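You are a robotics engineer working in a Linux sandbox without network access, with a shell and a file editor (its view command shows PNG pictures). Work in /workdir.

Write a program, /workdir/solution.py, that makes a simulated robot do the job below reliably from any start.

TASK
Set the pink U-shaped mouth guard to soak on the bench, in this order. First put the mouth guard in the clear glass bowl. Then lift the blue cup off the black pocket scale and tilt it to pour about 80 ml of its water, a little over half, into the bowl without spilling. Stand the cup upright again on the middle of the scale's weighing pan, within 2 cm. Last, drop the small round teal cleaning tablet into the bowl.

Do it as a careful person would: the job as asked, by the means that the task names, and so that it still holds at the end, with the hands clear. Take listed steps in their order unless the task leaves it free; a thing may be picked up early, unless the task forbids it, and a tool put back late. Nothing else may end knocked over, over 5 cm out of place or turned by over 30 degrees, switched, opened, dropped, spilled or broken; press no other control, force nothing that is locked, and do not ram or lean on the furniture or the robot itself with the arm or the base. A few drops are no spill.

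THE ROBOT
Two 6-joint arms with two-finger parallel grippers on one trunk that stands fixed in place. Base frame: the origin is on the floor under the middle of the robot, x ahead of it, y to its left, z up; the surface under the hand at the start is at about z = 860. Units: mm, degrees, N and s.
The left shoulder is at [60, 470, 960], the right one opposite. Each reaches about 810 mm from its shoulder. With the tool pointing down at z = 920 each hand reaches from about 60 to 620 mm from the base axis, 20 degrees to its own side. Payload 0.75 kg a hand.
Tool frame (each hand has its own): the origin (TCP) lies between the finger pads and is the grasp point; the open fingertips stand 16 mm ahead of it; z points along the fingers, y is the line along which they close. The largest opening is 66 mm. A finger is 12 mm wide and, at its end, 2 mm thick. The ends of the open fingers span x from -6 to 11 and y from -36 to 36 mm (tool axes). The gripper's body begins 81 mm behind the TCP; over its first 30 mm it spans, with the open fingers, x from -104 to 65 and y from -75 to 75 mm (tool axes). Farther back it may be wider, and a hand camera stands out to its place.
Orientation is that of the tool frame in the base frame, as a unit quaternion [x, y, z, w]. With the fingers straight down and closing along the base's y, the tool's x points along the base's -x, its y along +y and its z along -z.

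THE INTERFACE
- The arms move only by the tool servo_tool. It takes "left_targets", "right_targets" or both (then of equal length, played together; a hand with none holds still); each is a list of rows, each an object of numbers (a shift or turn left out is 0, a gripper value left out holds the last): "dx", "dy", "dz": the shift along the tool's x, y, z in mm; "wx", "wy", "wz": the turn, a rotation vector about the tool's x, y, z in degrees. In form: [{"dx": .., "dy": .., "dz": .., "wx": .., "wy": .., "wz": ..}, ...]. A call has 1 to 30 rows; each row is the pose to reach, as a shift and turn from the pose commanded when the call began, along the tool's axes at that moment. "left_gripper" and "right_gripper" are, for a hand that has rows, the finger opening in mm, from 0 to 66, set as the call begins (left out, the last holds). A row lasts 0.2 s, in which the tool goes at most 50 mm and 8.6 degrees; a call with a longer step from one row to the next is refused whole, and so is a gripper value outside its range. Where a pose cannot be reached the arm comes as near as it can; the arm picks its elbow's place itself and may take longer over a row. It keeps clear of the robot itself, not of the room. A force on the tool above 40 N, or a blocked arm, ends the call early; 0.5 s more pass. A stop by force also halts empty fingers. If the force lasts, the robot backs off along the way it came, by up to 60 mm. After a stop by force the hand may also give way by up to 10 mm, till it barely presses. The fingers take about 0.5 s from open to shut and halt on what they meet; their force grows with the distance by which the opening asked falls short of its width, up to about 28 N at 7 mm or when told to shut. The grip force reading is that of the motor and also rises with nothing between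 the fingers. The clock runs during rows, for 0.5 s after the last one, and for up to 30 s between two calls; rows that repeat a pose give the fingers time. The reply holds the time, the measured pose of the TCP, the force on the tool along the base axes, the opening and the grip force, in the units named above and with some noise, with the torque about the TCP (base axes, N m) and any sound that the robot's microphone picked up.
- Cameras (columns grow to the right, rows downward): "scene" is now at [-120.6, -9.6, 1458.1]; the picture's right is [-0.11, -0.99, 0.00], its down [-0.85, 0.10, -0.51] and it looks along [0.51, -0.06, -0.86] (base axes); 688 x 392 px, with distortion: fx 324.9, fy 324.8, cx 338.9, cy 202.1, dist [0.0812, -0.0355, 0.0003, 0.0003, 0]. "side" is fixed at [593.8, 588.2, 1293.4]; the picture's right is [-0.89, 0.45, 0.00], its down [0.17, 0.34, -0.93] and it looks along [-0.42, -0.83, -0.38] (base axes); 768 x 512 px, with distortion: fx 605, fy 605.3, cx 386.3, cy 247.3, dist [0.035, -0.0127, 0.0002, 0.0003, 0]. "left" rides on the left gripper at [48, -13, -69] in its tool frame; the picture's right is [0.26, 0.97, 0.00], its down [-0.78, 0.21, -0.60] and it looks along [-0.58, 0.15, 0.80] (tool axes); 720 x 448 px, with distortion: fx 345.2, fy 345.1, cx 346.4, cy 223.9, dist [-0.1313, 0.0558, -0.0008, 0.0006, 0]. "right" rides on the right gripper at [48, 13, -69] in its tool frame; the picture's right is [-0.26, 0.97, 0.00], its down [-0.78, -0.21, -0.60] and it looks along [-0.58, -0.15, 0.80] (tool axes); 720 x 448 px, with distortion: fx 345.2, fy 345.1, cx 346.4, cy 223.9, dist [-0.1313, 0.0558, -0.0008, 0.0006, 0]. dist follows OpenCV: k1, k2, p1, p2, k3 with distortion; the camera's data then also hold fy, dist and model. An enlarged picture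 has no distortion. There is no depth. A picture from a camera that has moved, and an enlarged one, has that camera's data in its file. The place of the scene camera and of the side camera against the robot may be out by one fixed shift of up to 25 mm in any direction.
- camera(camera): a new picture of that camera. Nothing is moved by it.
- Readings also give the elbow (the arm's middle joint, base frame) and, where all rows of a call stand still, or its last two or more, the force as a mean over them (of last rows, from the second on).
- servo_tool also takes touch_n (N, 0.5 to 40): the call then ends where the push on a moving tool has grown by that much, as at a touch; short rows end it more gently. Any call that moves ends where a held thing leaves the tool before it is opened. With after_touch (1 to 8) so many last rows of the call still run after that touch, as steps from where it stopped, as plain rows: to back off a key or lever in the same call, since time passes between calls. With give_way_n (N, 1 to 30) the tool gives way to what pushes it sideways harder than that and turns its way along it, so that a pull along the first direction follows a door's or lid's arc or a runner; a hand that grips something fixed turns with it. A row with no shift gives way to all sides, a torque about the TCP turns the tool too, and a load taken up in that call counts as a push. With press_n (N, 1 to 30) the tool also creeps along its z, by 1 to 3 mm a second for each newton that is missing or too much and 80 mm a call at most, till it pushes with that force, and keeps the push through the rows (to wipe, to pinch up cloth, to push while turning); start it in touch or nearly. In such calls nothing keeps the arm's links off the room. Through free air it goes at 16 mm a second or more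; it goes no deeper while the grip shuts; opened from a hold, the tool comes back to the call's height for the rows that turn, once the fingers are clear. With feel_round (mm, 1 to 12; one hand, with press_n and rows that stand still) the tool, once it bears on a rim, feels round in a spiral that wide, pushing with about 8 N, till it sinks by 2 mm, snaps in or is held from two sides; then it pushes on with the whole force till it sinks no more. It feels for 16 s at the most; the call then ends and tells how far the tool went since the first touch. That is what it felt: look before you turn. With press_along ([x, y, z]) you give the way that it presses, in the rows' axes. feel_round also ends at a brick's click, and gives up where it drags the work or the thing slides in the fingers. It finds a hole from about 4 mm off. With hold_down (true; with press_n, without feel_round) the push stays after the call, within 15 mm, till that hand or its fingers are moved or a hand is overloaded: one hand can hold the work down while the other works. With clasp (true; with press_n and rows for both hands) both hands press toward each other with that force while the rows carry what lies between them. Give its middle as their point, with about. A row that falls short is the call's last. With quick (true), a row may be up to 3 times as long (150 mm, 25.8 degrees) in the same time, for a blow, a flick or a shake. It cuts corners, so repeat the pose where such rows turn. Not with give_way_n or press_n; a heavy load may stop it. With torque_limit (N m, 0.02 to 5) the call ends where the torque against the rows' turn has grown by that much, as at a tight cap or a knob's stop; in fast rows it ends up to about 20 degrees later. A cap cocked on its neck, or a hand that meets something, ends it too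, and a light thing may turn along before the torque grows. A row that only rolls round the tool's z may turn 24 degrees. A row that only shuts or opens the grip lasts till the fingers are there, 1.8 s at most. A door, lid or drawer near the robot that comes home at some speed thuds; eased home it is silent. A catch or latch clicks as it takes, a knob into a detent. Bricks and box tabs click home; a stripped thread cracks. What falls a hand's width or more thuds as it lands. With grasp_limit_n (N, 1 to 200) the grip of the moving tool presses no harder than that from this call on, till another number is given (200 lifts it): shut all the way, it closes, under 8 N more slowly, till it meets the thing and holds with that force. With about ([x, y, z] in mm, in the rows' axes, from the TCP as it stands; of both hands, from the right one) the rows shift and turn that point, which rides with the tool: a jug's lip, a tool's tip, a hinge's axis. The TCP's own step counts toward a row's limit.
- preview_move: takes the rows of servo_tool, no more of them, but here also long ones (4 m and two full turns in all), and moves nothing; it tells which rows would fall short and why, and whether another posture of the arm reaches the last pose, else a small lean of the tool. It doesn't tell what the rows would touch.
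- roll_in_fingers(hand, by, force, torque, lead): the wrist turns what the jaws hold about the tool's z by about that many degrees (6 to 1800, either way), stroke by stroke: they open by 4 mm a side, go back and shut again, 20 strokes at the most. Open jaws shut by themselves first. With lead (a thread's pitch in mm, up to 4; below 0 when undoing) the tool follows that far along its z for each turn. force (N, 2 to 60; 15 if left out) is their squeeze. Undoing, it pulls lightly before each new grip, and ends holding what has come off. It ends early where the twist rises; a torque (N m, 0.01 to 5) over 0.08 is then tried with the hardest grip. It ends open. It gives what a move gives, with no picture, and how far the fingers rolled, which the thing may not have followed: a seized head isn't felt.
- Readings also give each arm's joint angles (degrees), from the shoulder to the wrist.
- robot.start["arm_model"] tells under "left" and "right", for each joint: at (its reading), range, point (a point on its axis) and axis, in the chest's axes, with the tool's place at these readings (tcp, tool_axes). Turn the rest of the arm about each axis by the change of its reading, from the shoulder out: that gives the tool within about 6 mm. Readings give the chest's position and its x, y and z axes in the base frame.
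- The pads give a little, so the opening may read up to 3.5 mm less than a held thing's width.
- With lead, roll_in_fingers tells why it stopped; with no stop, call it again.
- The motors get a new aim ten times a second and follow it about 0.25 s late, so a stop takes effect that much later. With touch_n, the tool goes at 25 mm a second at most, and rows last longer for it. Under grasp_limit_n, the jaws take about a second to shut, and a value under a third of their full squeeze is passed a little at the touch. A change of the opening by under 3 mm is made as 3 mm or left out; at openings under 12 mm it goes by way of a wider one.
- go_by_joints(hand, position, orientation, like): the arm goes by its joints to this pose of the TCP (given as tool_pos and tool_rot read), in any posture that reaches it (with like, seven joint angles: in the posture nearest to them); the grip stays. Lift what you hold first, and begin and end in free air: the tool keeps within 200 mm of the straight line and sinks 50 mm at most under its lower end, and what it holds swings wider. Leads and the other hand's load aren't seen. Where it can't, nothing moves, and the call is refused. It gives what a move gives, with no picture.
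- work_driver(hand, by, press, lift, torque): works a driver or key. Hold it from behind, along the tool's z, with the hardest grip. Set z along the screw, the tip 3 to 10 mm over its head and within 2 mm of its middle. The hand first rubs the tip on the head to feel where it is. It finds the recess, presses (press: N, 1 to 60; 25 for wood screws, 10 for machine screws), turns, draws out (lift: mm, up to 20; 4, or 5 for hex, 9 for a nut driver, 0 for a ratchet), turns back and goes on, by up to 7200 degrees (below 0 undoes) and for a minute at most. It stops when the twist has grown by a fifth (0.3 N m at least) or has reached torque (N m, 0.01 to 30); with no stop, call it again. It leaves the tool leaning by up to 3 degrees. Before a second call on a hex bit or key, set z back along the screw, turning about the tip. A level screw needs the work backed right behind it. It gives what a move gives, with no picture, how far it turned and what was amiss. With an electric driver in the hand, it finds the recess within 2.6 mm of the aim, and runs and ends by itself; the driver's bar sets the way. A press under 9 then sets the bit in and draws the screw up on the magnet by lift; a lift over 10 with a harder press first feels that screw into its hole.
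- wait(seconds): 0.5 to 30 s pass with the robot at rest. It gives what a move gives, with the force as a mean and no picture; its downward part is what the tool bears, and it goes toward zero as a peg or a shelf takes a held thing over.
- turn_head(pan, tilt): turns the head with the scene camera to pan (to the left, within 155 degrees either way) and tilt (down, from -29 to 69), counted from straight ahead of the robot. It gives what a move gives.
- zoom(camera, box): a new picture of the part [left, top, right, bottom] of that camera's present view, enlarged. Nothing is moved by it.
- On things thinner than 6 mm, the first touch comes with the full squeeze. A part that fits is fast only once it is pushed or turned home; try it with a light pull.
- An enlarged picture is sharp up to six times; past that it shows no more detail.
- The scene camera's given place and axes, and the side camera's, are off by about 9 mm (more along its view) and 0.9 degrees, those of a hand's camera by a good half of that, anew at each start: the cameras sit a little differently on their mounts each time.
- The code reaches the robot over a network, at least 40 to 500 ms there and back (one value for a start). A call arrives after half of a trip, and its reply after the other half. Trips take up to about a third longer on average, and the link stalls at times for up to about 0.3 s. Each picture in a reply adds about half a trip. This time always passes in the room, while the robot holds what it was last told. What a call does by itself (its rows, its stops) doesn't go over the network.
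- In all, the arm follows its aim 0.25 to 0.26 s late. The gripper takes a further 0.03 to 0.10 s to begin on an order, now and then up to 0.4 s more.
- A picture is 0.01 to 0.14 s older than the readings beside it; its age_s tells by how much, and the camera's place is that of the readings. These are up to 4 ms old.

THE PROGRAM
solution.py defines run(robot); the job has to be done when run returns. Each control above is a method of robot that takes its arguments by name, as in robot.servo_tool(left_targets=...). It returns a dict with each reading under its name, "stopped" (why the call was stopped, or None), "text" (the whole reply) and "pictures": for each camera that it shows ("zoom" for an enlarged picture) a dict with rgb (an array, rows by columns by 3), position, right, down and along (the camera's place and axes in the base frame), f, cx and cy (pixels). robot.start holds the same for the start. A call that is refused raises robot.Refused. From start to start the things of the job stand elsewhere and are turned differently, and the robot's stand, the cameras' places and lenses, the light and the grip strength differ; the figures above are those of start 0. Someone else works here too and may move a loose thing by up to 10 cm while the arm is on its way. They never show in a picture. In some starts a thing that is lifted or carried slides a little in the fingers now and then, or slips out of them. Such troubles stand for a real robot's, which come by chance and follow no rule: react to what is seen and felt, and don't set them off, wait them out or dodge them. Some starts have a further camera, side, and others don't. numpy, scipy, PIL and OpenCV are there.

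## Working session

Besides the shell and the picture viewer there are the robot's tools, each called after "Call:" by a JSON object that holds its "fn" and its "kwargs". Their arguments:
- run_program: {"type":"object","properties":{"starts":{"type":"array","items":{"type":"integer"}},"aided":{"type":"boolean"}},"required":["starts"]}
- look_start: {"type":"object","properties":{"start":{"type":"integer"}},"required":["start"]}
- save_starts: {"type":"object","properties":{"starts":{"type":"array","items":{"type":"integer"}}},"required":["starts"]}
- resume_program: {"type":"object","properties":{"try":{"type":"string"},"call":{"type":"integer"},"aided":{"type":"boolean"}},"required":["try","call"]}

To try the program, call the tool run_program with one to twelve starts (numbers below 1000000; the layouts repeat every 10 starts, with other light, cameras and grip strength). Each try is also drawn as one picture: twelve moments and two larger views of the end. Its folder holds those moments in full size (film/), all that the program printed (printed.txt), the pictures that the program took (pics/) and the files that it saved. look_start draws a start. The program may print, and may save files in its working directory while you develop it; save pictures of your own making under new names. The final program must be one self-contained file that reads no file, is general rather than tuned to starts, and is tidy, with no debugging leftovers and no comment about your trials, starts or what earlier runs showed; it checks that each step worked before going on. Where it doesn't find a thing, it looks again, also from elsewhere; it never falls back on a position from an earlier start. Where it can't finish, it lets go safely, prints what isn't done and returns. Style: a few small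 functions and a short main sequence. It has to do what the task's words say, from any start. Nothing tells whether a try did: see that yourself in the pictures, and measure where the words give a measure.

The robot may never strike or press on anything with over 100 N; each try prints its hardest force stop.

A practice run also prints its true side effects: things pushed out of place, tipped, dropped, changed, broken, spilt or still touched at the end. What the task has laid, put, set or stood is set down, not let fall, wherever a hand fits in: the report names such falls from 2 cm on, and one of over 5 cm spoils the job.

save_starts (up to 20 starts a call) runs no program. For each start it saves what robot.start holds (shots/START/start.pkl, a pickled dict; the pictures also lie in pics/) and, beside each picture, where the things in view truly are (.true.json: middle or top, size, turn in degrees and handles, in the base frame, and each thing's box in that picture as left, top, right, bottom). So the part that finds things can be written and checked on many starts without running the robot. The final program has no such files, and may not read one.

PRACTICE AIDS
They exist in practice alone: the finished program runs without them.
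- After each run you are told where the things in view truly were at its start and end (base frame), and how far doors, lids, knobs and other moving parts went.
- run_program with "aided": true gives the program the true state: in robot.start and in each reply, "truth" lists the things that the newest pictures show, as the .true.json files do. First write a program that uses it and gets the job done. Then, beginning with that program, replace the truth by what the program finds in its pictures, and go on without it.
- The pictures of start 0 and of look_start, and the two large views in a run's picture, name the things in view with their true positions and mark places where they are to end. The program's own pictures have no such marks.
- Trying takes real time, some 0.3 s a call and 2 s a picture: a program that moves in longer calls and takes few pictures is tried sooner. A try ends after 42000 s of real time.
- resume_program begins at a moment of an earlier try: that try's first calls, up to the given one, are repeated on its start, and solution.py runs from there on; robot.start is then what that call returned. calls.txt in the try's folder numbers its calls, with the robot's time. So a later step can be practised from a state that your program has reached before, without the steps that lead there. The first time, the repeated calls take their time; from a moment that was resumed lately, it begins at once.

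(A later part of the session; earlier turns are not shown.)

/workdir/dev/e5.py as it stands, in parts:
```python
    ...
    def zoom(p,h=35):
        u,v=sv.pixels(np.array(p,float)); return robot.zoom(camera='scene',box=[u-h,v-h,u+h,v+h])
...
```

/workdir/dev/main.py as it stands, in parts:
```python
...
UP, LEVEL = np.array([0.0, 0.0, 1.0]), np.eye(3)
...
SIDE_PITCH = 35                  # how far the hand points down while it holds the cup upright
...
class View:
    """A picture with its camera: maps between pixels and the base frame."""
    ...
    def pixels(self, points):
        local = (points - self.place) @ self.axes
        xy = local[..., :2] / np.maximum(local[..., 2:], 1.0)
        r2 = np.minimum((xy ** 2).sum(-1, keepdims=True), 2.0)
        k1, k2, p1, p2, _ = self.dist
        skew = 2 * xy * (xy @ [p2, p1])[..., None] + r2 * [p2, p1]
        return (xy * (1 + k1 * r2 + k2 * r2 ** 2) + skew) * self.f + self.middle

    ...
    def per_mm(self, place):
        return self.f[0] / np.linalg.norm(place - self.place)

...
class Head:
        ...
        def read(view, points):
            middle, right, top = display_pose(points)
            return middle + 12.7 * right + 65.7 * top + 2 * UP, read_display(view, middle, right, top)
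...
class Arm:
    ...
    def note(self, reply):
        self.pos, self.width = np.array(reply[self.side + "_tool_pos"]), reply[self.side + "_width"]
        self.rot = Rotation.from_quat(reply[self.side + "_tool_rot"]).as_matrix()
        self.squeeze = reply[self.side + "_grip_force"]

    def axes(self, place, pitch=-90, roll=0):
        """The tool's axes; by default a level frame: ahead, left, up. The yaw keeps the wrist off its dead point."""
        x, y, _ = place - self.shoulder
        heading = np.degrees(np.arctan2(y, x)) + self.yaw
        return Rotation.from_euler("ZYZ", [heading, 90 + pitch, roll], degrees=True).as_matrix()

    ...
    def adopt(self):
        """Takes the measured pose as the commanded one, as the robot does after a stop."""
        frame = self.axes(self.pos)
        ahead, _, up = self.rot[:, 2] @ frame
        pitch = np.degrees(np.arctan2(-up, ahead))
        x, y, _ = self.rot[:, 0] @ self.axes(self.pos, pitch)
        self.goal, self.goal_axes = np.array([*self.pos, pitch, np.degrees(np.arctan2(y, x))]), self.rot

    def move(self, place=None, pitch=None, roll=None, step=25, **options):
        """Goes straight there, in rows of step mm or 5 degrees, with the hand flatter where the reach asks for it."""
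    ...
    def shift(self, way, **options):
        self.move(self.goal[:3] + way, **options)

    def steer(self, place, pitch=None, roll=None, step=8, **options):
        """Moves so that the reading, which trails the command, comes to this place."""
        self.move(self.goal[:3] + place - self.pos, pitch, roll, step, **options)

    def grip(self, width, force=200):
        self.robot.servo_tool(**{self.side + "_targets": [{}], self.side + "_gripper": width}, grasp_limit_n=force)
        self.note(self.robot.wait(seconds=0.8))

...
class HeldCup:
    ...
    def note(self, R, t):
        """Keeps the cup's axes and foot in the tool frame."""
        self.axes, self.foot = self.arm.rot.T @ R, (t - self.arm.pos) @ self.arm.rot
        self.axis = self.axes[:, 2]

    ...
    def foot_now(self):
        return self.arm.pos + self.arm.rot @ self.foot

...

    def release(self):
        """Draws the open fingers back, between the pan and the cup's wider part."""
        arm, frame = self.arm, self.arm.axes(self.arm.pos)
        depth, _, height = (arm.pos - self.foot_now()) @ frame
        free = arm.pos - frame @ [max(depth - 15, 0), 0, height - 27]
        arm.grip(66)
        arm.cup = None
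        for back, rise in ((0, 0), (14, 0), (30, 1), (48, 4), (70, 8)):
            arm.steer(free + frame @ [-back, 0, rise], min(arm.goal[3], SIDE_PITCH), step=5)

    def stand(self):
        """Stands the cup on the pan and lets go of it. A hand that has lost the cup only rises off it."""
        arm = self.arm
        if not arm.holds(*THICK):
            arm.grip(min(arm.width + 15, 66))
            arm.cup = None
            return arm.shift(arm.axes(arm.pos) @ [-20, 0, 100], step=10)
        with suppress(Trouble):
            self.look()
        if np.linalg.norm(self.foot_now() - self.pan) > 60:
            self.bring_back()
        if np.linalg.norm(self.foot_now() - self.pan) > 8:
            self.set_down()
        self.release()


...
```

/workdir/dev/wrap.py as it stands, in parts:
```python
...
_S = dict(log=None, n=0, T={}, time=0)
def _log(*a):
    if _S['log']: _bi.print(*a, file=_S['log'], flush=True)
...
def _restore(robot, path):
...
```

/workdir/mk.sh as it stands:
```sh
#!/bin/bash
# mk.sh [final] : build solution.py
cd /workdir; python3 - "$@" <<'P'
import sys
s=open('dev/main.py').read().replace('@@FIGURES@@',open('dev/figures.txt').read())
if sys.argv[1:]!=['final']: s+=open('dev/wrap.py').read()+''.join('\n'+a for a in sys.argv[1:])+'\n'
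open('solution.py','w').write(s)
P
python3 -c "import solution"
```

```bash
cd /workdir; sed -n 298,485p dev/main.py
```

```text
        raise Trouble(name + " is not to be seen")

    def patch(self, patch, then=lambda view, points: points):
        def confirm(points):
            view = self.look(points.mean(0), 78)
            return then(view, find_patch(view, patch, points.mean(0), 30))
        return self.survey(patch.name, lambda view: find_patches(view, patch, WORK_AREA, 430), confirm)

    def bowl_near(self, near, reach=24, least=0.4):
        return see_bowl(self.look(near + 25 * UP, 75 + 0.7 * reach), near, reach, 0, least)

    def bowl(self):
        return self.survey("the bowl", lambda view: [see_bowl(view, WORK_AREA, 300)], self.bowl_near)

    def sees_in(self, bowl, patch):
        """Whether the thing shows in the bowl, and hardly any of it on or beside the rim."""
        view = self.look(bowl + 25 * UP, 90)
        places = bowl + 15 * UP + grid((85, 1), (85, 1), (0, 1))
        shown = sample(np.float32(coloured(view, patch)), view.pixels(places)[None])[0] > 0.5
        inside = shown & (apart(places, bowl) < 50)
        return inside.sum() > max(patch.size[2] ** 2 / 6, 0.88 * shown.sum())

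    def scale(self):
        """The middle of the weighing pan and the grams shown."""
        def read(view, points):
            middle, right, top = display_pose(points)
            return middle + 12.7 * right + 65.7 * top + 2 * UP, read_display(view, middle, right, top)
        return self.patch(DISPLAY, read)

    def cup(self, pan):
        """The middle of the cup's foot, on the pan or off it."""
        def guess(view):
            yield pan
            yield see_cup(view, LEVEL, pan, 210, 0)[1]

        def confirm(near):
            return see_cup(self.look(near + 45 * UP, 100), LEVEL, near, 48, 36, 0.6)[1]
        return self.survey("the cup", guess, confirm)


class Arm:
    """An arm with its camera. A pose is x, y, z, pitch and roll; the hand's heading follows from its place."""

    def __init__(self, robot, side, yaw):
        self.robot, self.side, self.yaw = robot, side, yaw
        self.shoulder = np.add(robot.start["chest position"], robot.start["arm_model"][side]["point"][1])
        self.bench, self.aside, self.cup, self.taken = BENCH, np.zeros(3), None, None
        self.note(robot.start)
        self.adopt()
        view = View(robot.start["pictures"][side])
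        R, t, _ = fit(view, -view.rgb.mean(2), lambda *_: finger_edges(self.width), self.rot, self.pos,
                      (12, 8, 4, 2, 1, 0.5), (0.35, 0.35, 0.35, 6, 6, 6), 4)
        self.mount = R.T @ view.axes, R.T @ (view.place - t)

    def note(self, reply):
        self.pos, self.width = np.array(reply[self.side + "_tool_pos"]), reply[self.side + "_width"]
        self.rot = Rotation.from_quat(reply[self.side + "_tool_rot"]).as_matrix()
        self.squeeze = reply[self.side + "_grip_force"]

    def axes(self, place, pitch=-90, roll=0):
        """The tool's axes; by default a level frame: ahead, left, up. The yaw keeps the wrist off its dead point."""
        x, y, _ = place - self.shoulder
        heading = np.degrees(np.arctan2(y, x)) + self.yaw
        return Rotation.from_euler("ZYZ", [heading, 90 + pitch, roll], degrees=True).as_matrix()

    def steepest(self, place):
        """The steepest pitch at which the arm reaches this place without being stretched out."""
        ahead, _, up = way = (place - self.shoulder) @ self.axes(place)
        cosine = (way @ way + HAND ** 2 - REACH ** 2) / (2 * HAND * np.hypot(ahead, up))
        pitch = np.degrees(np.arccos(np.clip(cosine, -1, 1)) - np.arctan2(up, ahead))
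        check(pitch > 8, "the %s arm does not reach so far" % self.side)
        return min(pitch, 90)

    def look(self):
        view = View(self.robot.camera(camera=self.side)["pictures"][self.side])
        view.axes, view.place = self.rot @ self.mount[0], self.pos + self.rot @ self.mount[1]
        return view

    def viewpoint(self, place, pitch, roll, look):
        """A place shifted for the first two looks of a reach, as the camera sees little on its own side of the hand."""
        return place + (self.axes(place, pitch, roll) @ [30, 0, 0] + self.aside) * max(1 - 0.65 * look, 0)

    def park(self):
        """Goes to a place beside the work area, out of the head's sight."""
        self.move(self.shoulder + [240, 0, 190], 90, 0)

    def play(self, poses, grip=None, **options):
        """Goes through the poses, one a row. With touch_n it ends at a touch."""
        if grip is not None:
            options[self.side + "_gripper"] = grip
        for first in range(0, len(poses), 30):
            rows = []
            for pose in poses[first:first + 30]:
                axes = self.axes(pose[:3], *pose[3:])
                spin = Rotation.from_matrix(self.goal_axes.T @ axes).as_rotvec(degrees=True)
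                shift = (pose - self.goal)[:3] @ self.goal_axes
                rows.append(dict(zip(("dx", "dy", "dz", "wx", "wy", "wz"), map(float, [*shift, *spin]))))
            reply = self.robot.servo_tool(**{self.side + "_targets": rows}, **options)
            self.note(reply)
            if reply["stopped"] or "out of reach" in reply["text"]:
                self.adopt()
                return check("touch_n" in options and reply["stopped"], "the %s arm was held up" % self.side)
            self.goal, self.goal_axes = pose, axes

    def adopt(self):
        """Takes the measured pose as the commanded one, as the robot does after a stop."""
        frame = self.axes(self.pos)
        ahead, _, up = self.rot[:, 2] @ frame
        pitch = np.degrees(np.arctan2(-up, ahead))
        x, y, _ = self.rot[:, 0] @ self.axes(self.pos, pitch)
        self.goal, self.goal_axes = np.array([*self.pos, pitch, np.degrees(np.arctan2(y, x))]), self.rot

    def move(self, place=None, pitch=None, roll=None, step=25, **options):
        """Goes straight there, in rows of step mm or 5 degrees, with the hand flatter where the reach asks for it."""
        goal = [*(self.goal[:3] if place is None else place),
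                self.goal[3] if pitch is None else pitch, self.goal[4] if roll is None else roll]
        path = np.linspace(self.goal, goal, 300)
        path[1:, 3] = [min(pose[3], self.steepest(pose[:3])) for pose in path[1:]]
        turns = Rotation.from_matrix([self.axes(pose[:3], *pose[3:]) for pose in path])
        rows = np.cumsum(np.maximum(np.linalg.norm(np.diff(path[:, :3], axis=0), axis=1) / step,
                                    np.degrees((turns[1:] * turns[:-1].inv()).magnitude()) / 5) + 1e-6)
        marks = np.linspace(0, rows[-1], int(rows[-1]) + 2)[1:]
        self.play(path[1:][np.searchsorted(rows, marks)], **options)

    def shift(self, way, **options):
        self.move(self.goal[:3] + way, **options)

    def steer(self, place, pitch=None, roll=None, step=8, **options):
        """Moves so that the reading, which trails the command, comes to this place."""
        self.move(self.goal[:3] + place - self.pos, pitch, roll, step, **options)

    def grip(self, width, force=200):
        self.robot.servo_tool(**{self.side + "_targets": [{}], self.side + "_gripper": width}, grasp_limit_n=force)
        self.note(self.robot.wait(seconds=0.8))

    def holds(self, least, most):
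        self.note(self.robot.wait(seconds=0.5))
        return least < self.width < most and self.squeeze > 3


# ---------------------------------------------------------------- the mouth guard and the tablet

def pinch(arm, patch, points, front_of, depth, twist=0):
    """Picks a thing up by its foremost part, of this depth, and gives the way to its front.

    The fingers close along that way, turned by twist."""
    for look, height in enumerate((150, 90, 58, 36, 28, 28, 28, 28, 28, 28)):
        if look:
            points = find_patch(arm.look(), patch, points.mean(0), 70 if look == 1 else 22, arm.bench - BENCH)
        if look < 2:
            front = front_of(points)
            x, y, _ = front @ arm.axes(points.mean(0), 90, arm.goal[4])
            roll = arm.goal[4] + (np.degrees(np.arctan2(-x, y)) + twist + 90) % 180 - 90
        spot = points[points @ front > (points @ front).max() - depth].mean(0)
        spot[:2] -= 11 * arm.rot[:2, 2]       # a slanting hand's pads lie ahead of the TCP
        if look > 4 and apart(spot, arm.pos) < 2.5:
            break
        opening = 66 if look < 2 else 40      # wide open, the fingers hide less
        (arm.steer if look else arm.move)(arm.viewpoint(spot + height * UP, 90, roll, look), 90, roll, grip=opening)
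    check(apart(spot, arm.pos) < 6, "the hand does not come over " + patch.name)
    hang = 20 * abs(arm.rot[2, 1]) - TIPS * arm.rot[2, 2]
    arm.steer(spot + (hang - 18) * UP, step=2, touch_n=8)
    if arm.pos[2] - hang < BENCH + 15:
        arm.bench = np.clip(arm.pos[2] - hang, BENCH - 8, BENCH + 8)
    arm.grip(0, 15)
    arm.taken = arm.pos, *arm.goal[3:]
    arm.shift(125 * UP, step=15)
    check(arm.holds(*THIN), patch.name + " is not in the fingers")
    return front


def let_go_in_bowl(arm, bowl, roll, reach, aim):
    """Carries what the hand holds into the bowl and opens there.

    It reaches so far from the fingertips along the tool's y; aim is the TCP's way from the bowl's middle
    and the height of its lowest part."""
    for look, back in enumerate((90, 55, 20, 0)):
        pitch = arm.steepest(bowl + arm.axes(bowl) @ [20, 0, 55])
        axes = arm.axes(bowl, pitch, roll)
        hang = -min((axes @ [0, y, TIPS])[2] for y in (0, reach))
        place = arm.viewpoint(bowl + (66 + hang) * UP - back * axes[:, 2], pitch, roll, look)
        (arm.steer if look else arm.move)(place, pitch, roll, 20)
        if back:
            bowl = see_bowl(arm.look(), bowl, *((8, 6) if look else (60, 12)), 0.2)
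    check(arm.holds(*THIN), "it slipped out of the fingers")
    leeway = arm.axes(bowl) @ [min(90 - pitch, 36) / 4, 0, max(58 - pitch, 0)]     # for the lower finger, at the rim
    for height in (35, 12, 0):
        arm.steer(bowl + aim + leeway + (hang + height) * UP, pitch, step=6)
```

```bash
cd /workdir; sed -n 1,60p runs/068_start758/log.txt | cut -c1-200; ls runs/067_start751/film; sed -n 84,100p runs/067_start751/calls.txt | cut -c1-200
```

```text
      true g [415. -42. 870.] tilt 0 #77
      true b [414. -39. 885.] tilt 0 #77
      true c [448. 133. 927.] tilt 0 #77
      true p [444. 135. 879.] tilt  #77
      true t [ 441. -192.  864.] tilt 0 #77
#81 l lift pos [459.  131.5 908.2] att [34.9 -1.6] lag [ 1.  -1.1 16. ] w 55.7 F [ 2.  0. -7.]
      true c [446. 135. 935.] tilt 4 #82
#82 l lift pos [458.  133.  916.4] att [34.9 -1.6] lag [ 2.  -2.6 24.8] w 55.7 F [  2.   1. -11.]
      true c [447. 136. 941.] tilt 3 #83
#83 l lift pos [458.7 133.5 933. ] att [34.9 -1.6] lag [ 1.3 -3.1 25.2] w 57.4 F [  2.  -1. -11.]
>> first the cup has slid down in the fingers
  #85 inhand w 57.4 h 33 d 15 swing 0 q 0.38 n 5
#86 l set_down pos [457.2 134.3 931.3] att [34.  -2.2] lag [-0.2  1.5 14.8] w 57.4 F [12. -8. -8.]
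      true c [445. 137. 938.] tilt 1 #87
#87 l set_down pos [456.7 134.8 930.1] att [34.  -2.2] lag [ 0.2  2.4 10.8] w 57.4 F [10. -6. -3.]
#88 l set_down pos [458.  135.8 930. ] att [34.  -2.2] lag [-0.8  2.4 -2.1] w 57.4 F [ 1. -2.  3.]
      true c [447. 137. 927.] tilt 0 #89
#89 l set_down pos [458.7 135.8 916.7] att [34.  -2.2] lag [-2.5  2.4 -6.6] w 57.4 F [ 1. -1.  8.]
#90 l set_down pos [459.1 135.6 916.3] att [34.  -2.2] lag [ -4.6   2.5 -10.8] w 57.4 F [ 1. -2. 10.]
#91 l set_down pos [459.2 134.9 915.9] att [34.  -2.2] lag [ -6.7   3.4 -14.6] w 57.4 F [ 1.  0. 13.]
      true c [443. 139. 927.] tilt 0 #92
#92 l set_down pos [454.3 136.8 915.3] att [34.  -2.2] lag [-1.8  1.5  4.6] w 57.1 F [ 4. -2. -2.]
#94 l grip (66,) pos [452.7 138.1 913.3] w 66.1 sq 0.1
#95 l release pos [453.5 137.3 914.3] att [34.  -2.2] lag [ 0.6 -0.3  1.5] w 66.1 F [-8.  7.  5.]
#96 l release pos [449.8 145.8 904.6] att [34.  -2.2] lag [-1.9  2.8  6.2] w 66.1 F [ 8. -6. -1.]
#97 l release pos [437.8 163.7 902.4] att [34.  -2.2] lag [-0.3  2.  14. ] w 66.1 F [12. -8. -6.]
#98 l release pos [430.1 177.5 916.6] att [34.  -2.2] lag [ 0.1  2.9 10.6] w 66.1 F [12. -8. -7.]
#99 l release pos [420.9 197.8 916.4] att [34.  -2.2] lag [-1.3  2.7 11.4] w 66.1 F [12. -9. -7.]
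#100 l clear pos [391.1 244.3 938.6] att [34.  -2.2] lag [-1.5  2.3  9.2] w 66.1 F [12. -8. -6.]
#101 l clear pos [ 372.7  266.6 1046.2] att [34.  -2.2] lag [ 0.9  2.1 13.8] w 66.1 F [ 1. -3. -9.]
#102 l park pos [ 297.9  467.4 1146.8] att [90.  0.] lag [2.2 2.6 3.2] w 66.1 F [-10.  -0. -11.]
  #103 patch scale' [385.3 132.1] [23.8 52.5]
  #104 patch scale' [384.7 131.4] [21.3 51.2]
  grams 195
  #106 fit fit_cup [450.4 115.1 878.8] axis [-1.5  0.5 57.3] q 0.90
  #107 fit see_bowl [417.6 -64.6 860. ] axis [-0.   0.1 57.3] q 0.95
  #108 fit see_bowl [417.1 -65.  860.2] axis [-0.1  0.2 57.3] q 0.88
#109 l __init__ pos [ 404.1  203.8 1078.1] att [90.  0.] lag [-0.3 -0.2  0.7] w 66.1 F [-13.  11.  -8.]
#110 l __init__ pos [ 400.5  209.5 1003.4] att [48.  0.] lag [-1.3  3.  10.4] w 66.1 F [12. -9.  2.]
  #111 fit fit_cup [451.6 136.  891.7] axis [-1.5  3.3 57.2] q 0.97
#112 l __init__ pos [407.5 220.5 956.3] att [35. 12.] lag [-1.4  2.6 -4.2] w 66.1 F [-0. -2.  6.]
#113 l __init__ pos [407.2 221.  955. ] att [35.  0.] lag [-1.1  2.1 -2.9] w 66.1 F [-4.  0.  3.]
  #114 fit fit_cup [452.2 150.5 884.4] axis [-0.5  1.9 57.3] q 0.86
#115 l __init__ pos [415.8 215.3 927.5] att [33.1 -0.6] lag [-2.   0.5 -4. ] w 66.1 F [-0. -0.  6.]
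  #116 fit fit_cup [450.  152.1 881.1] axis [ 0.4  0.6 57.3] q 0.84
#117 l __init__ pos [419.  201.6 911.6] att [34.7 -0.8] lag [ 1.1 -1.4  0.5] w 66.1 F [-11.   6.   2.]
  #118 fit fit_cup [449.4 152.4 880.5] axis [ 0.3  0.9 57.3] q 0.78
#119 l __init__ pos [427.3 188.8 909.4] att [34.7 -0.8] lag [ 1.9 -1.2  1.5] w 66.1 F [-9.  6.  4.]
  #120 fit fit_cup [448.3 151.7 880.2] axis [ 0.1  0.8 57.3] q 0.77
#121 l __init__ pos [434.6 178.1 907.1] att [34.7 -0.8] lag [ 0.4 -1.4  0.6] w 66.1 F [-12.   8.   3.]
  #122 fit fit_cup [448.2 151.2 880.3] axis [ 0.3  1.  57.3] q 0.57
#123 l __init__ pos [441.5 160.4 905.1] att [34.7 -0.8] lag [ 0.9 -0.4  0.8] w 66.1 F [-10.   7.   2.]
#124 l __init__ pos [450.2 148.6 905.6] att [34.7 -0.8] lag [ 0.9 -1.2  0.5] w 66.1 F [-10.   8.   2.]
#125 l __init__ pos [457.5 136.8 905.3] att [34.7 -0.8] lag [ 0.7 -2.3  0.4] w 66.1 F [-11.   8.   2.]
      true c [446. 138. 927.] tilt 0 #126
#127 l grip (0, 16) pos [457.6 135.5 904.6] w 55.7 sq 13.6
#129 l lift pos [457.5 135.5 906. ] att [34.7 -0.8] lag [ 0.7 -1.  16.7] w 55.7 F [ 1.  0. -8.]
      true c [445. 139. 936.] tilt 3 #130
#130 l lift pos [456.3 136.5 915. ] att [34.7 -0.8] lag [ 1.9 -2.  24.7] w 55.7 F [  1.   0. -10.]
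      true c [446. 140. 952.] tilt 3 #131
00_97s.png
01_107s.png
02_121s.png
03_140s.png
04_147s.png
05_156s.png
06_165s.png
07_173s.png
08_182s.png
09_194s.png
10_203s.png
11_208s.png
84 106.8 s servo_tool
85 108.1 s wait
86 108.4 s camera
87 114.1 s servo_tool
88 115.9 s servo_tool
89 117.5 s servo_tool
90 118.7 s servo_tool
91 119.7 s servo_tool
92 121.1 s servo_tool
93 122.7 s wait
94 124.8 s servo_tool
95 126.7 s servo_tool
96 128.8 s servo_tool
97 130.5 s servo_tool
98 134.2 s servo_tool
99 134.4 s zoom
100 134.9 s zoom
```

View /workdir/runs/067_start751/film/02_121s.png

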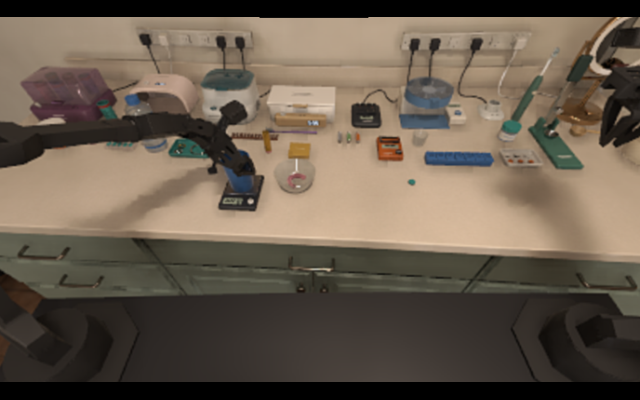

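```bash
cd /workdir; ls runs/067_start751/pics | head; ls runs/061_start751/pics | head -12; cat dev/exp_slide.py | head -40
```

```text
095_left.json
095_left.png
097_scene.json
097_scene.png
105_left.json
105_left.png
121_zoom.json
121_zoom.png
122_zoom.json
122_zoom.png
000_left.json
000_left.png
000_right.json
000_right.png
000_scene.json
000_scene.png
000_side.json
000_side.png
005_scene.json
005_scene.png
006_zoom.json
006_zoom.png
def run(robot):
    job, bowl = _restore(robot, '/workdir/runs/%s/state.pkl' % TRY)
    job.left.grip(62); job.left.grip(0, 16)
    try: job.left.cup.pour(bowl, 195, 115)
    except Trouble as t: print('first', t)
    print(see_through(robot, (job.left, job.right), job.pour_water, 'pour'))
```

```bash
cd /workdir; cat > dev/exp_rel.py <<'E'
def _snap(robot, a, name):
    from PIL import Image
    out = []
    for cam in ('side', 'scene'):
        v = View(robot.camera(camera=cam)['pictures'][cam]) if cam not in _S else _S[cam]
        _S[cam] = v
        p = np.array([470, 225, 950.]); half = v.per_mm(p) * 110 * v.size / v.size[1]; m = np.clip(v.pixels(p), half, v.size - half)
        out.append(cv2.resize(robot.zoom(camera=cam, box=[*map(float, m - half), *map(float, m + half)])['pictures']['zoom']['rgb'], (720, 448)))
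    Image.fromarray(np.hstack(out)).save(name + '.png')
def run(robot):
    job, _ = _restore(robot, '/workdir/runs/061_start758/state.pkl'); _S['n'] = 93; _S['last'] = robot.start
    a = job.left; a.note(robot.start); a.adopt(); r = a.robot
    _log(a.goal)
    _snap(r, a, 'a0')
    for i in range(3):
        a.shift(-10 * UP, step=5)
    _snap(r, a, 'a1')
    a.move(pitch=45); a.move(pitch=35)
    _snap(r, a, 'a2')
E
./mk.sh "$(cat dev/exp_rel.py)"
```

```text
(no output)
```

Call:
{"fn": "resume_program", "kwargs": {"try": "067_start751", "call": 93, "aided": true}}

```text
start 751: the program ran to its end; ended at 134 s after 13 calls; force stops 0; side effects: rinse cup is still touched; picture: runs/069_start751/film.png
truly, at the start (base frame, mm): mouth guard middle [395.0, -142.0, 865.0], turned 158.0 degrees; glass blending bowl middle [491.0, 72.0, 885.0], turned 76.0 degrees; rinse cup middle [478.0, 217.0, 927.0], turned -94.0 degrees; pocket scale pan top [478.0, 217.0, 879.0], turned -94.0 degrees; cleaning tablet middle [492.0, -259.0, 864.0], turned 76.0 degrees; tare button middle [412.0, 187.0, 879.0], slid to -0.0 (shut 0.0, open 3.0); pocket scale middle [458.0, 218.0, 869.0], turned -94.0 degrees; lipstick cap middle [645.0, 165.0, 910.0], turned -94.0 degrees; lipstick middle [645.0, 165.0, 893.0], turned -94.0 degrees; bronzer compact lid middle [638.0, 65.0, 872.0], turned to -0.0 degrees (shut 0.0, open 120.0); bronzer compact middle [638.0, 65.0, 864.0], turned -94.0 degrees; battery test button middle [605.0, -240.0, 883.0], slid to -0.0 (shut 0.0, open 3.0)
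truly, at the end (base frame, mm): mouth guard middle [500.0, 74.0, 870.0], turned 144.0 degrees; glass blending bowl middle [491.0, 72.0, 885.0], turned 76.0 degrees; rinse cup middle [469.0, 223.0, 930.0], turned -88.0 degrees; pocket scale pan top [478.0, 217.0, 879.0], turned -94.0 degrees; cleaning tablet middle [492.0, -259.0, 864.0], turned 76.0 degrees; pocket scale middle [458.0, 218.0, 869.0], turned -94.0 degrees; tare button middle [412.0, 187.0, 879.0], slid to -0.0 (shut 0.0, open 3.0); lipstick cap middle [645.0, 165.0, 910.0], turned -94.0 degrees; lipstick middle [645.0, 165.0, 893.0], turned -94.0 degrees; bronzer compact lid middle [638.0, 65.0, 872.0], turned to -0.0 degrees (shut 0.0, open 120.0); bronzer compact middle [638.0, 65.0, 864.0], turned -94.0 degrees; comb middle [724.0, 220.0, 862.0], turned -4.0 degrees; bangle middle [650.0, 383.0, 867.0], turned -94.0 degrees; jewelry dish middle [651.0, 405.0, 868.0], turned -94.0 degrees; toothbrush middle [745.0, 97.0, 868.0], turned -4.0 degrees; silver ring middle [636.0, 447.0, 867.0], turned -94.0 degrees
truly, parts that move: tare button slides from 0 (shut) to 3 (open) mm: -0 at the start, -0 to -0 on the way, -0 at the end; bronzer compact lid turns from 0 (shut) to 120 (open) degrees: -0 at the start, -0 to -0 on the way, -0 at the end; battery test button slides from 0 (shut) to 3 (open) mm: -0 at the start, -0 to -0 on the way, -0 at the end; top middle bench drawer slides from 0 (shut) to 359 (open) mm: 0 at the start, 0 to 0 on the way, 0 at the end
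```

```bash
cd /workdir/runs/069_start751; cat log.txt; python3 -c "
from PIL import Image; import numpy as np
Image.fromarray(np.vstack([np.array(Image.open('a%d.png'%i)) for i in range(3)])).save('/tmp/m.png')"
```

```text
[487.6 202.6 939.7  56.6  -3.9]
      true g [500.  74. 870.] tilt 0 #94
      true b [491.  72. 885.] tilt 0 #94
      true c [472. 218. 927.] tilt 0 #94
      true p [478. 217. 879.] tilt  #94
      true t [ 492. -259.  864.] tilt 0 #94
#98 l <module> pos [489.5 202.  940.2] att [56.6 -3.9] lag [ -1.9   0.6 -10.5] w 65.9 F [ 4. -1.  6.]
#99 l <module> pos [490.4 201.5 929.8] att [56.6 -3.9] lag [ -2.8   1.1 -10.1] w 65.9 F [ 3. -2.  7.]
#100 l <module> pos [490.4 201.3 920.3] att [56.6 -3.9] lag [ -2.8   1.3 -10.6] w 65.9 F [2. 1. 8.]
      true c [470. 220. 928.] tilt 5 #103
#103 l <module> pos [492.8 196.7 933.8] att [45.  -3.9] lag [ -5.2   5.9 -24.1] w 65.9 F [ 8. -4. 18.]
#104 l <module> pos [496.6 196.2 948.3] att [35.  -3.9] lag [ -9.    6.4 -38.6] w 65.9 F [ 8. -4. 26.]
      true c [469. 223. 930.] tilt 8 #105
```

View /tmp/m.png

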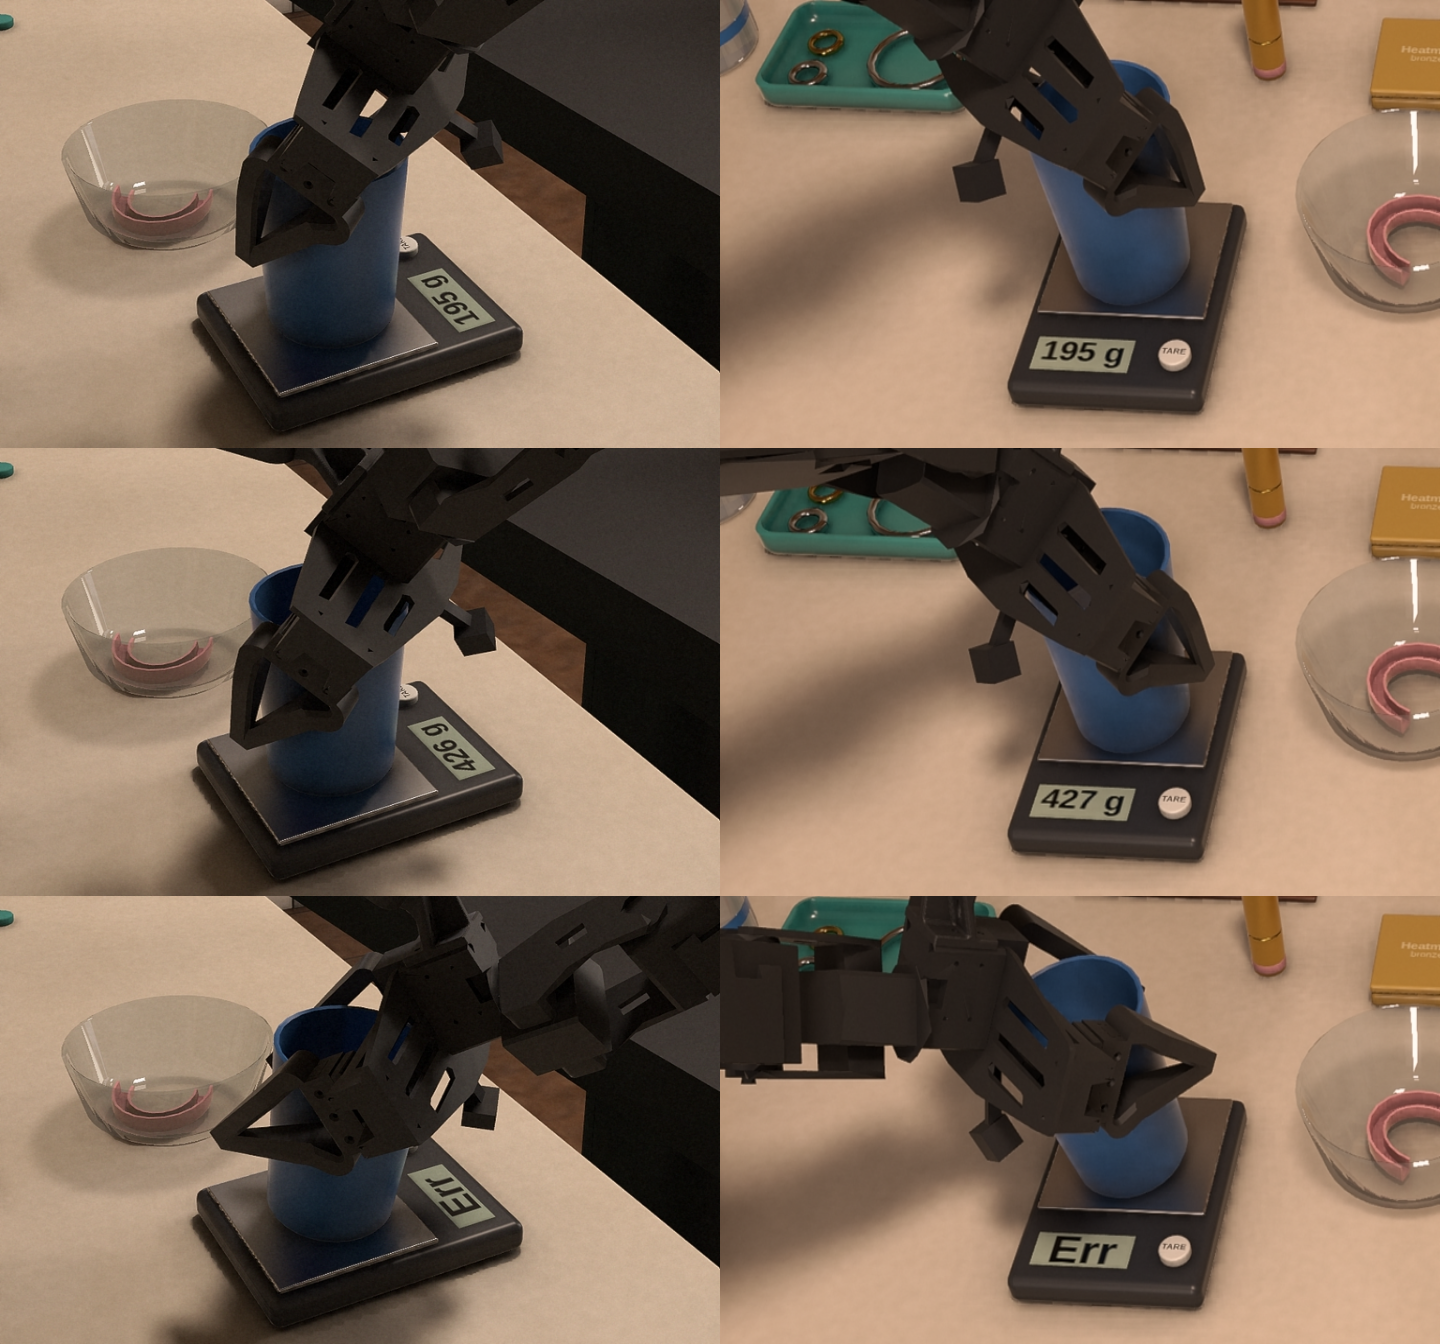

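```bash
cd /workdir; python3 - <<'P'
s=open('dev/main.py').read()
a=s.index('    def release(self):'); b=s.index('    def stand(self):')
s=s[:a]+'''    def release(self):
        """Draws the open fingers back, above the pan and below the cup's wider part.

        From high on the cup they go down on a slant, or the gripper's body would come to rest on the rim."""
        arm, frame = self.arm, self.arm.axes(self.arm.pos)
        depth, _, height = (arm.pos - self.foot_now()) @ frame
        below = arm.pos - frame @ [max(depth - 11, 0), 0, height]
        arm.grip(66)
        arm.cup = None
        for back, low, high in ((0, 27, 60), (14, 27, 47), (29, 28, 36), (46, 31, 33), (66, 35, 35)):
            arm.steer(below + frame @ [-back, 0, np.clip(height, low, high)], min(arm.goal[3], SIDE_PITCH), step=5)

'''+s[b:]
open('dev/main.py','w').write(s)
P
./mk.sh "$(cat dev/exp_from76.py)"
```

```text
(no output)
```

Call:
{"fn": "resume_program", "kwargs": {"try": "061_start751", "call": 76, "aided": true}}

```text
start 751: the program ran to its end; ended at 243 s after 105 calls; force stops 0; side effects: none; picture: runs/070_start751/film.png
truly, at the start (base frame, mm): mouth guard middle [395.0, -142.0, 865.0], turned 158.0 degrees; glass blending bowl middle [491.0, 72.0, 885.0], turned 76.0 degrees; rinse cup middle [478.0, 217.0, 927.0], turned -94.0 degrees; pocket scale pan top [478.0, 217.0, 879.0], turned -94.0 degrees; cleaning tablet middle [492.0, -259.0, 864.0], turned 76.0 degrees; tare button middle [412.0, 187.0, 879.0], slid to -0.0 (shut 0.0, open 3.0); pocket scale middle [458.0, 218.0, 869.0], turned -94.0 degrees; lipstick cap middle [645.0, 165.0, 910.0], turned -94.0 degrees; lipstick middle [645.0, 165.0, 893.0], turned -94.0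 degrees; bronzer compact lid middle [638.0, 65.0, 872.0], turned to -0.0 degrees (shut 0.0, open 120.0); bronzer compact middle [638.0, 65.0, 864.0], turned -94.0 degrees; battery test button middle [605.0, -240.0, 883.0], slid to -0.0 (shut 0.0, open 3.0)
truly, at the end (base frame, mm): mouth guard middle [496.0, 73.0, 877.0], turned 11.0 degrees; glass blending bowl middle [491.0, 72.0, 885.0], turned 76.0 degrees; rinse cup middle [475.0, 216.0, 927.0], turned -87.0 degrees; pocket scale pan top [478.0, 217.0, 879.0], turned -94.0 degrees; cleaning tablet middle [492.0, -259.0, 864.0], turned 76.0 degrees; saturday morning lid middle [572.0, -490.0, 884.0], turned to -0.0 degrees (shut 0.0, open 110.0); friday morning lid middle [574.0, -464.0, 884.0], turned to -0.0 degrees (shut 0.0, open 110.0); thursday morning lid middle [576.0, -438.0, 884.0], turned to -0.0 degrees (shut 0.0, open 110.0); wednesday morning lid middle [577.0, -411.0, 884.0], turned to -0.0 degrees (shut 0.0, open 110.0); tuesday morning lid middle [579.0, -385.0, 884.0], turned to -0.0 degrees (shut 0.0, open 110.0); vitamin tablet middle [570.0, -561.0, 867.0], turned -94.0 degrees; morning pill organizer middle [580.0, -412.0, 871.0], turned -94.0 degrees; distilled water bottle cap middle [670.0, 524.0, 1021.0], turned -94.0 degrees; monday morning lid middle [581.0, -359.0, 884.0], turned to -0.0 degrees (shut 0.0, open 110.0); vitamin tablet middle [569.0, -589.0, 867.0], turned -94.0 degrees; tare button middle [412.0, 187.0, 879.0], slid to -0.0 (shut 0.0, open 3.0)
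truly, parts that move: tare button slides from 0 (shut) to 3 (open) mm: -0 at the start, -0 to -0 on the way, -0 at the end; bronzer compact lid turns from 0 (shut) to 120 (open) degrees: -0 at the start, -0 to -0 on the way, -0 at the end; battery test button slides from 0 (shut) to 3 (open) mm: -0 at the start, -0 to -0 on the way, -0 at the end; top middle bench drawer slides from 0 (shut) to 359 (open) mm: 0 at the start, 0 to 0 on the way, 0 at the end; saturday morning lid turns from 0 (shut) to 110 (open) degrees: -0 at the start, -0 to -0 on the way, -0 at the end; friday morning lid turns from 0 (shut) to 110 (open) degrees: -0 at the start, -0 to -0 on the way, -0 at the end; thursday morning lid turns from 0 (shut) to 110 (open) degrees: -0 at the start, -0 to -0 on the way, -0 at the end; wednesday morning lid turns from 0 (shut) to 110 (open) degrees: -0 at the start, -0 to -0 on the way, -0 at the end
first the cup has slid down in the fingers
Poured 82 g; the cup stands 1 mm off the middle.
True
```

```bash
cd /workdir; sed -n 10,110p runs/070_start751/log.txt | cut -c1-170
```

```text
#83 l lift pos [493.5 199.2 935.7] att [34.1 -1.5] lag [ 1.6  0.5 22.2] w 56.4 F [  1.   0. -11.]
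      true c [483. 213. 932.] tilt 15 #84
#84 l lift pos [494.2 199.5 953.3] att [34.1 -1.5] lag [ 0.9  0.2 21.6] w 60.5 F [ -1.   0. -11.]
>> first the cup has slid down in the fingers
  #86 inhand w 60.5 h 64 d 17 swing -15 q 0.51 n 201
      true c [476. 216. 948.] tilt 2 #87
#87 l set_down pos [488.4 200.9 963.1] att [48.7 -0.4] lag [ 0.2 -0.2 16.9] w 60.5 F [ -4.   3. -10.]
#88 l set_down pos [488.4 201.2 963.2] att [48.7 -0.4] lag [ 0.4 -0.7 13.7] w 60.5 F [ 1. -0. -5.]
      true c [479. 212. 948.] tilt 3 #89
#89 l set_down pos [490.  197.8 963.4] att [48.7 -0.4] lag [-1.   2.3  1.3] w 60.5 F [ 7. -2.  4.]
      true c [477. 214. 933.] tilt 4 #90
#90 l set_down pos [487.7 199.1 948.9] att [48.7 -0.4] lag [-0.2  3.9 -1.6] w 60.5 F [ 2. -1.  5.]
#91 l set_down pos [487.1 199.8 948.2] att [48.7 -0.4] lag [0.4 3.2 4.7] w 60.5 F [-3. -1. -1.]
      true c [477. 210. 927.] tilt 0 #92
#93 l grip (66,) pos [487.1 200.4 947.6] w 65.9 sq 0.1
#94 l release pos [484.7 200.3 937.5] att [35.  -0.4] lag [ 0.   5.7 11.3] w 65.9 F [14. -7. -6.]
#95 l release pos [477.2 215.2 931.5] att [35.  -0.4] lag [-1.4  5.1 10.2] w 65.9 F [14. -6. -6.]
#96 l release pos [466.5 226.5 919.1] att [35.  -0.4] lag [-1.4  5.  10.6] w 65.9 F [13. -6. -5.]
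#97 l release pos [455.8 240.7 916.5] att [35.  -0.4] lag [-1.   4.1 10.5] w 65.9 F [13. -7. -5.]
#98 l release pos [444.1 255.1 920.4] att [35.  -0.4] lag [-1.2  4.7  8.6] w 65.9 F [13. -6. -5.]
#99 l clear pos [408.8 298.  943.1] att [35.  -0.4] lag [-1.8  3.5  5.9] w 65.9 F [12. -5. -4.]
#100 l clear pos [ 388.1  316.  1049. ] att [35.  -0.4] lag [-0.   3.7 11. ] w 65.9 F [ 1. -3. -9.]
#101 l park pos [ 299.4  466.8 1149. ] att [90.  0.] lag [0.7 3.2 1. ] w 65.9 F [-10.  -1. -11.]
  #102 patch scale' [422.7 220.9] [24.3 53.2]
  #103 patch scale' [422.5 220.2] [21.8 51.2]
  grams 193
  #105 fit fit_cup [489.9 199.  879. ] axis [-2.2  0.1 57.3] q 0.95
  #106 fit see_bowl [500.5  57.9 860. ] axis [-0.   0.  57.3] q 0.79
  #107 fit see_bowl [502.1  56.3 860.2] axis [-0.2  0.1 57.3] q 0.80
#108 l __init__ pos [ 425.4  277.  1078.5] att [90.  0.] lag [3.3 1.  0.5] w 65.9 F [-15.   8.  -9.]
#109 l __init__ pos [ 423.4  282.7 1007.4] att [48.  0.] lag [-0.8  3.2  6.6] w 65.9 F [13. -5.  2.]
  #110 fit fit_cup [476.9 209.3 875.5] axis [ 0.9  0.5 57.3] q 0.90
#111 l __init__ pos [419.9 283.4 937.5] att [35. 12.] lag [-2.   4.3 -5.4] w 65.9 F [ 0. -3.  6.]
#112 l __init__ pos [420.1 283.9 936.4] att [35.  0.] lag [-2.2  3.8 -4.3] w 65.9 F [ 2. -1.  4.]
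  #113 fit fit_cup [481.9 206.2 883.8] axis [ 0.   1.3 57.3] q 0.89
#114 l __init__ pos [433.7 267.8 921.7] att [34. -1.] lag [ 1.7 -0.2 -0.2] w 65.9 F [-12.   4.   1.]
  #115 fit fit_cup [482.8 207.6 884.4] axis [-0.2  1.7 57.3] q 0.87
#116 l __init__ pos [447.9 250.2 918.9] att [33.6 -1. ] lag [2.5 1.4 0.2] w 65.9 F [-10.   5.   3.]
  #117 fit fit_cup [482.6 207.7 883.7] axis [-0.4  1.9 57.3] q 0.85
#118 l __init__ pos [457.8 242.9 914.3] att [33.6 -1. ] lag [ 1.1  0.3 -0.5] w 65.9 F [-11.   6.   3.]
  #119 fit fit_cup [482.2 208.3 883.5] axis [-0.4  1.9 57.3] q 0.77
#120 l __init__ pos [462.4 232.1 910.2] att [33.6 -1. ] lag [ 2.1  1.  -1.1] w 65.9 F [-12.   6.   4.]
  #121 fit fit_cup [482.1 208.6 882.9] axis [-0.1  1.7 57.3] q 0.68
#122 l __init__ pos [474.5 218.3 907.5] att [33.6 -1. ] lag [ 2.3  0.7 -0.8] w 65.9 F [-11.   7.   4.]
#123 l __init__ pos [485.3 205.6 907. ] att [33.6 -1. ] lag [1.6 0.5 0.1] w 65.9 F [-11.   6.   2.]
#124 l __init__ pos [493.1 195.1 908.3] att [33.6 -1. ] lag [ 1.7 -0.2 -0.3] w 65.9 F [-12.   6.   2.]
      true c [481. 208. 927.] tilt 0 #125
#126 l grip (0, 16) pos [494.1 193.9 908.4] w 56.2 sq 15.3
#128 l lift pos [492.7 194.2 908. ] att [33.6 -1. ] lag [ 2.1  0.7 17. ] w 56.2 F [ 0.  1. -9.]
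      true c [478. 209. 940.] tilt 2 #129
#129 l lift pos [490.7 194.7 920.2] att [33.6 -1. ] lag [ 4.1  0.2 21.8] w 56.2 F [  0.   2. -12.]
      true c [479. 208. 958.] tilt 2 #130
#130 l lift pos [491.  194.1 937.7] att [33.6 -1. ] lag [ 3.8  0.8 21.3] w 56.2 F [  1.   0. -11.]
      true c [482. 208. 974.] tilt 2 #131
#131 l lift pos [493.3 193.8 953.2] att [33.6 -1. ] lag [ 1.5  1.1 22.8] w 56.2 F [ -1.  -0. -10.]
      true c [482. 207. 992.] tilt 2 #132
#132 l lift pos [493.1 193.  971. ] att [33.6 -1. ] lag [ 1.7  1.9 22. ] w 56.2 F [  0.  -1. -10.]
      true c [ 482.  206. 1009.] tilt 1 #133
#133 l lift pos [492.8 192.5 987.4] att [33.6 -1. ] lag [ 2.   2.4 22.6] w 56.2 F [ -0.  -1. -11.]
      true c [ 482.  206. 1026.] tilt 1 #134
#134 l lift pos [ 492.7  192.1 1004.1] att [33.6 -1. ] lag [ 2.1  2.8 22.9] w 56.2 F [ -1.  -2. -11.]
      true c [ 483.  206. 1044.] tilt 1 #135
#135 l lift pos [ 493.6  192.5 1021.3] att [33.6 -1. ] lag [ 1.2  2.4 22.7] w 56.2 F [  0.  -1. -11.]
  #137 inhand w 56.2 h 27 d 15 swing 2 q 0.38 n 5
      true c [ 474.  225. 1021.] tilt 2 #138
#138 l follow pos [485.1 211.8 998.5] att [35.  0.] lag [-0.8  4.  15.5] w 56.2 F [16. -6. -3.]
  #139 fit see_bowl [502.5  56.3 860.2] axis [-0.1  0.  57.3] q 0.77
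STATE 139
  #141 inhand w 56.2 h 27 d 14 swing 1 q 0.36 n 5
      true c [ 429.    8. 1042.] tilt 1 #142
#142 l pour pos [ 435.9   -6.7 1017.1] att [35.  0.] lag [2.  0.  5.5] w 56.2 F [-14.  13.  -5.]
  #143 fit see_bowl [501.3  56.3 860.3] axis [-0.  -0.1 57.3] q 0.60
      true c [435.   8. 996.] tilt 39 #144
#144 l pour pos [437.1 -10.  973.9] att [ 35.  -49.4] lag [ 0.8  3.3 -1.3] w 56.2 F [ 3. -2.  3.]
  #146 inhand w 56.2 h 27 d 15 swing 2 q 0.41 n 5
  #147 fit fit_cup [421.5 -24.1 960. ] axis [28.1 20.2 45.7] q 0.57
      true c [437.  15. 986.] tilt 40 #148
#148 l pour pos [438.5  -2.7 963.9] att [ 35.  -49.4] lag [ 2.   4.7 11. ] w 56.2 F [10. -8. -1.]
      true c [437.  16. 972.] tilt 39 #149
#149 l pour pos [439.2  -1.9 950.6] att [ 35.  -49.4] lag [ 1.3  3.9 -2. ] w 56.2 F [ 3. -2.  3.]
      true c [437.  16. 959.] tilt 39 #150
#150 l pour pos [439.7  -1.6 937.6] att [ 35.  -49.4] lag [ 0.8  3.6 -2.1] w 56.2 F [ 0. -1.  4.]
  #151 fit see_bowl [432.4 191.2 860.2] axis [ 0.   0.  57.3] q 0.23
      true g [494.  81. 876.] tilt 10 #152
#152 l pour pos [440.7  -1.3 935.9] att [ 35.  -49.4] lag [-0.2  3.3 -0.4] w 55.9 F [ 4. -3.  3.]
      true g [501.  76. 877.] tilt 10 #153
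      true g [496.  74. 877.] tilt 7 #154
  #154 inhand w 55.9 h 27 d 15 swing 2 q 0.40 n 5
      true c [ 440.   19. 1024.] tilt 40 #155
#155 l bring_back pos [439.8  -0.7 997.3] att [ 35.  -49.4] lag [ 0.7  2.7 27.4] w 55.1 F [ -0.  -1. -10.]
      true c [ 433.   17. 1029.] tilt 9 #156
#156 l bring_back pos [440.3  -0.2 998.5] att [35.  0.] lag [ 0.2  2.2 26.2] w 54.8 F [ 2. -2. -7.]
      true c [ 470.  225. 1038.] tilt 10 #157
#157 l bring_back pos [ 483.9  208.1 1011.6] att [35.  0.] lag [-2.4  5.3 13.1] w 54.8 F [15. -8. -4.]
  #158 patch scale' [422.8 221.1] [25.  53.9]
  #159 patch scale' [422.6 220.5] [21.8 51.3]
  grams 0
  #160 inhand w 54.8 h 23 d 23 swing 6 q 0.32 n 5
      true c [480. 213. 963.] tilt 3 #161
#161 l set_down pos [497.9 193.1 943. ] att [28.  -0.7] lag [-2.3  3.1 -4.4] w 54.8 F [ 2. -2.  5.]
      true c [476. 214. 938.] tilt 3 #162
```

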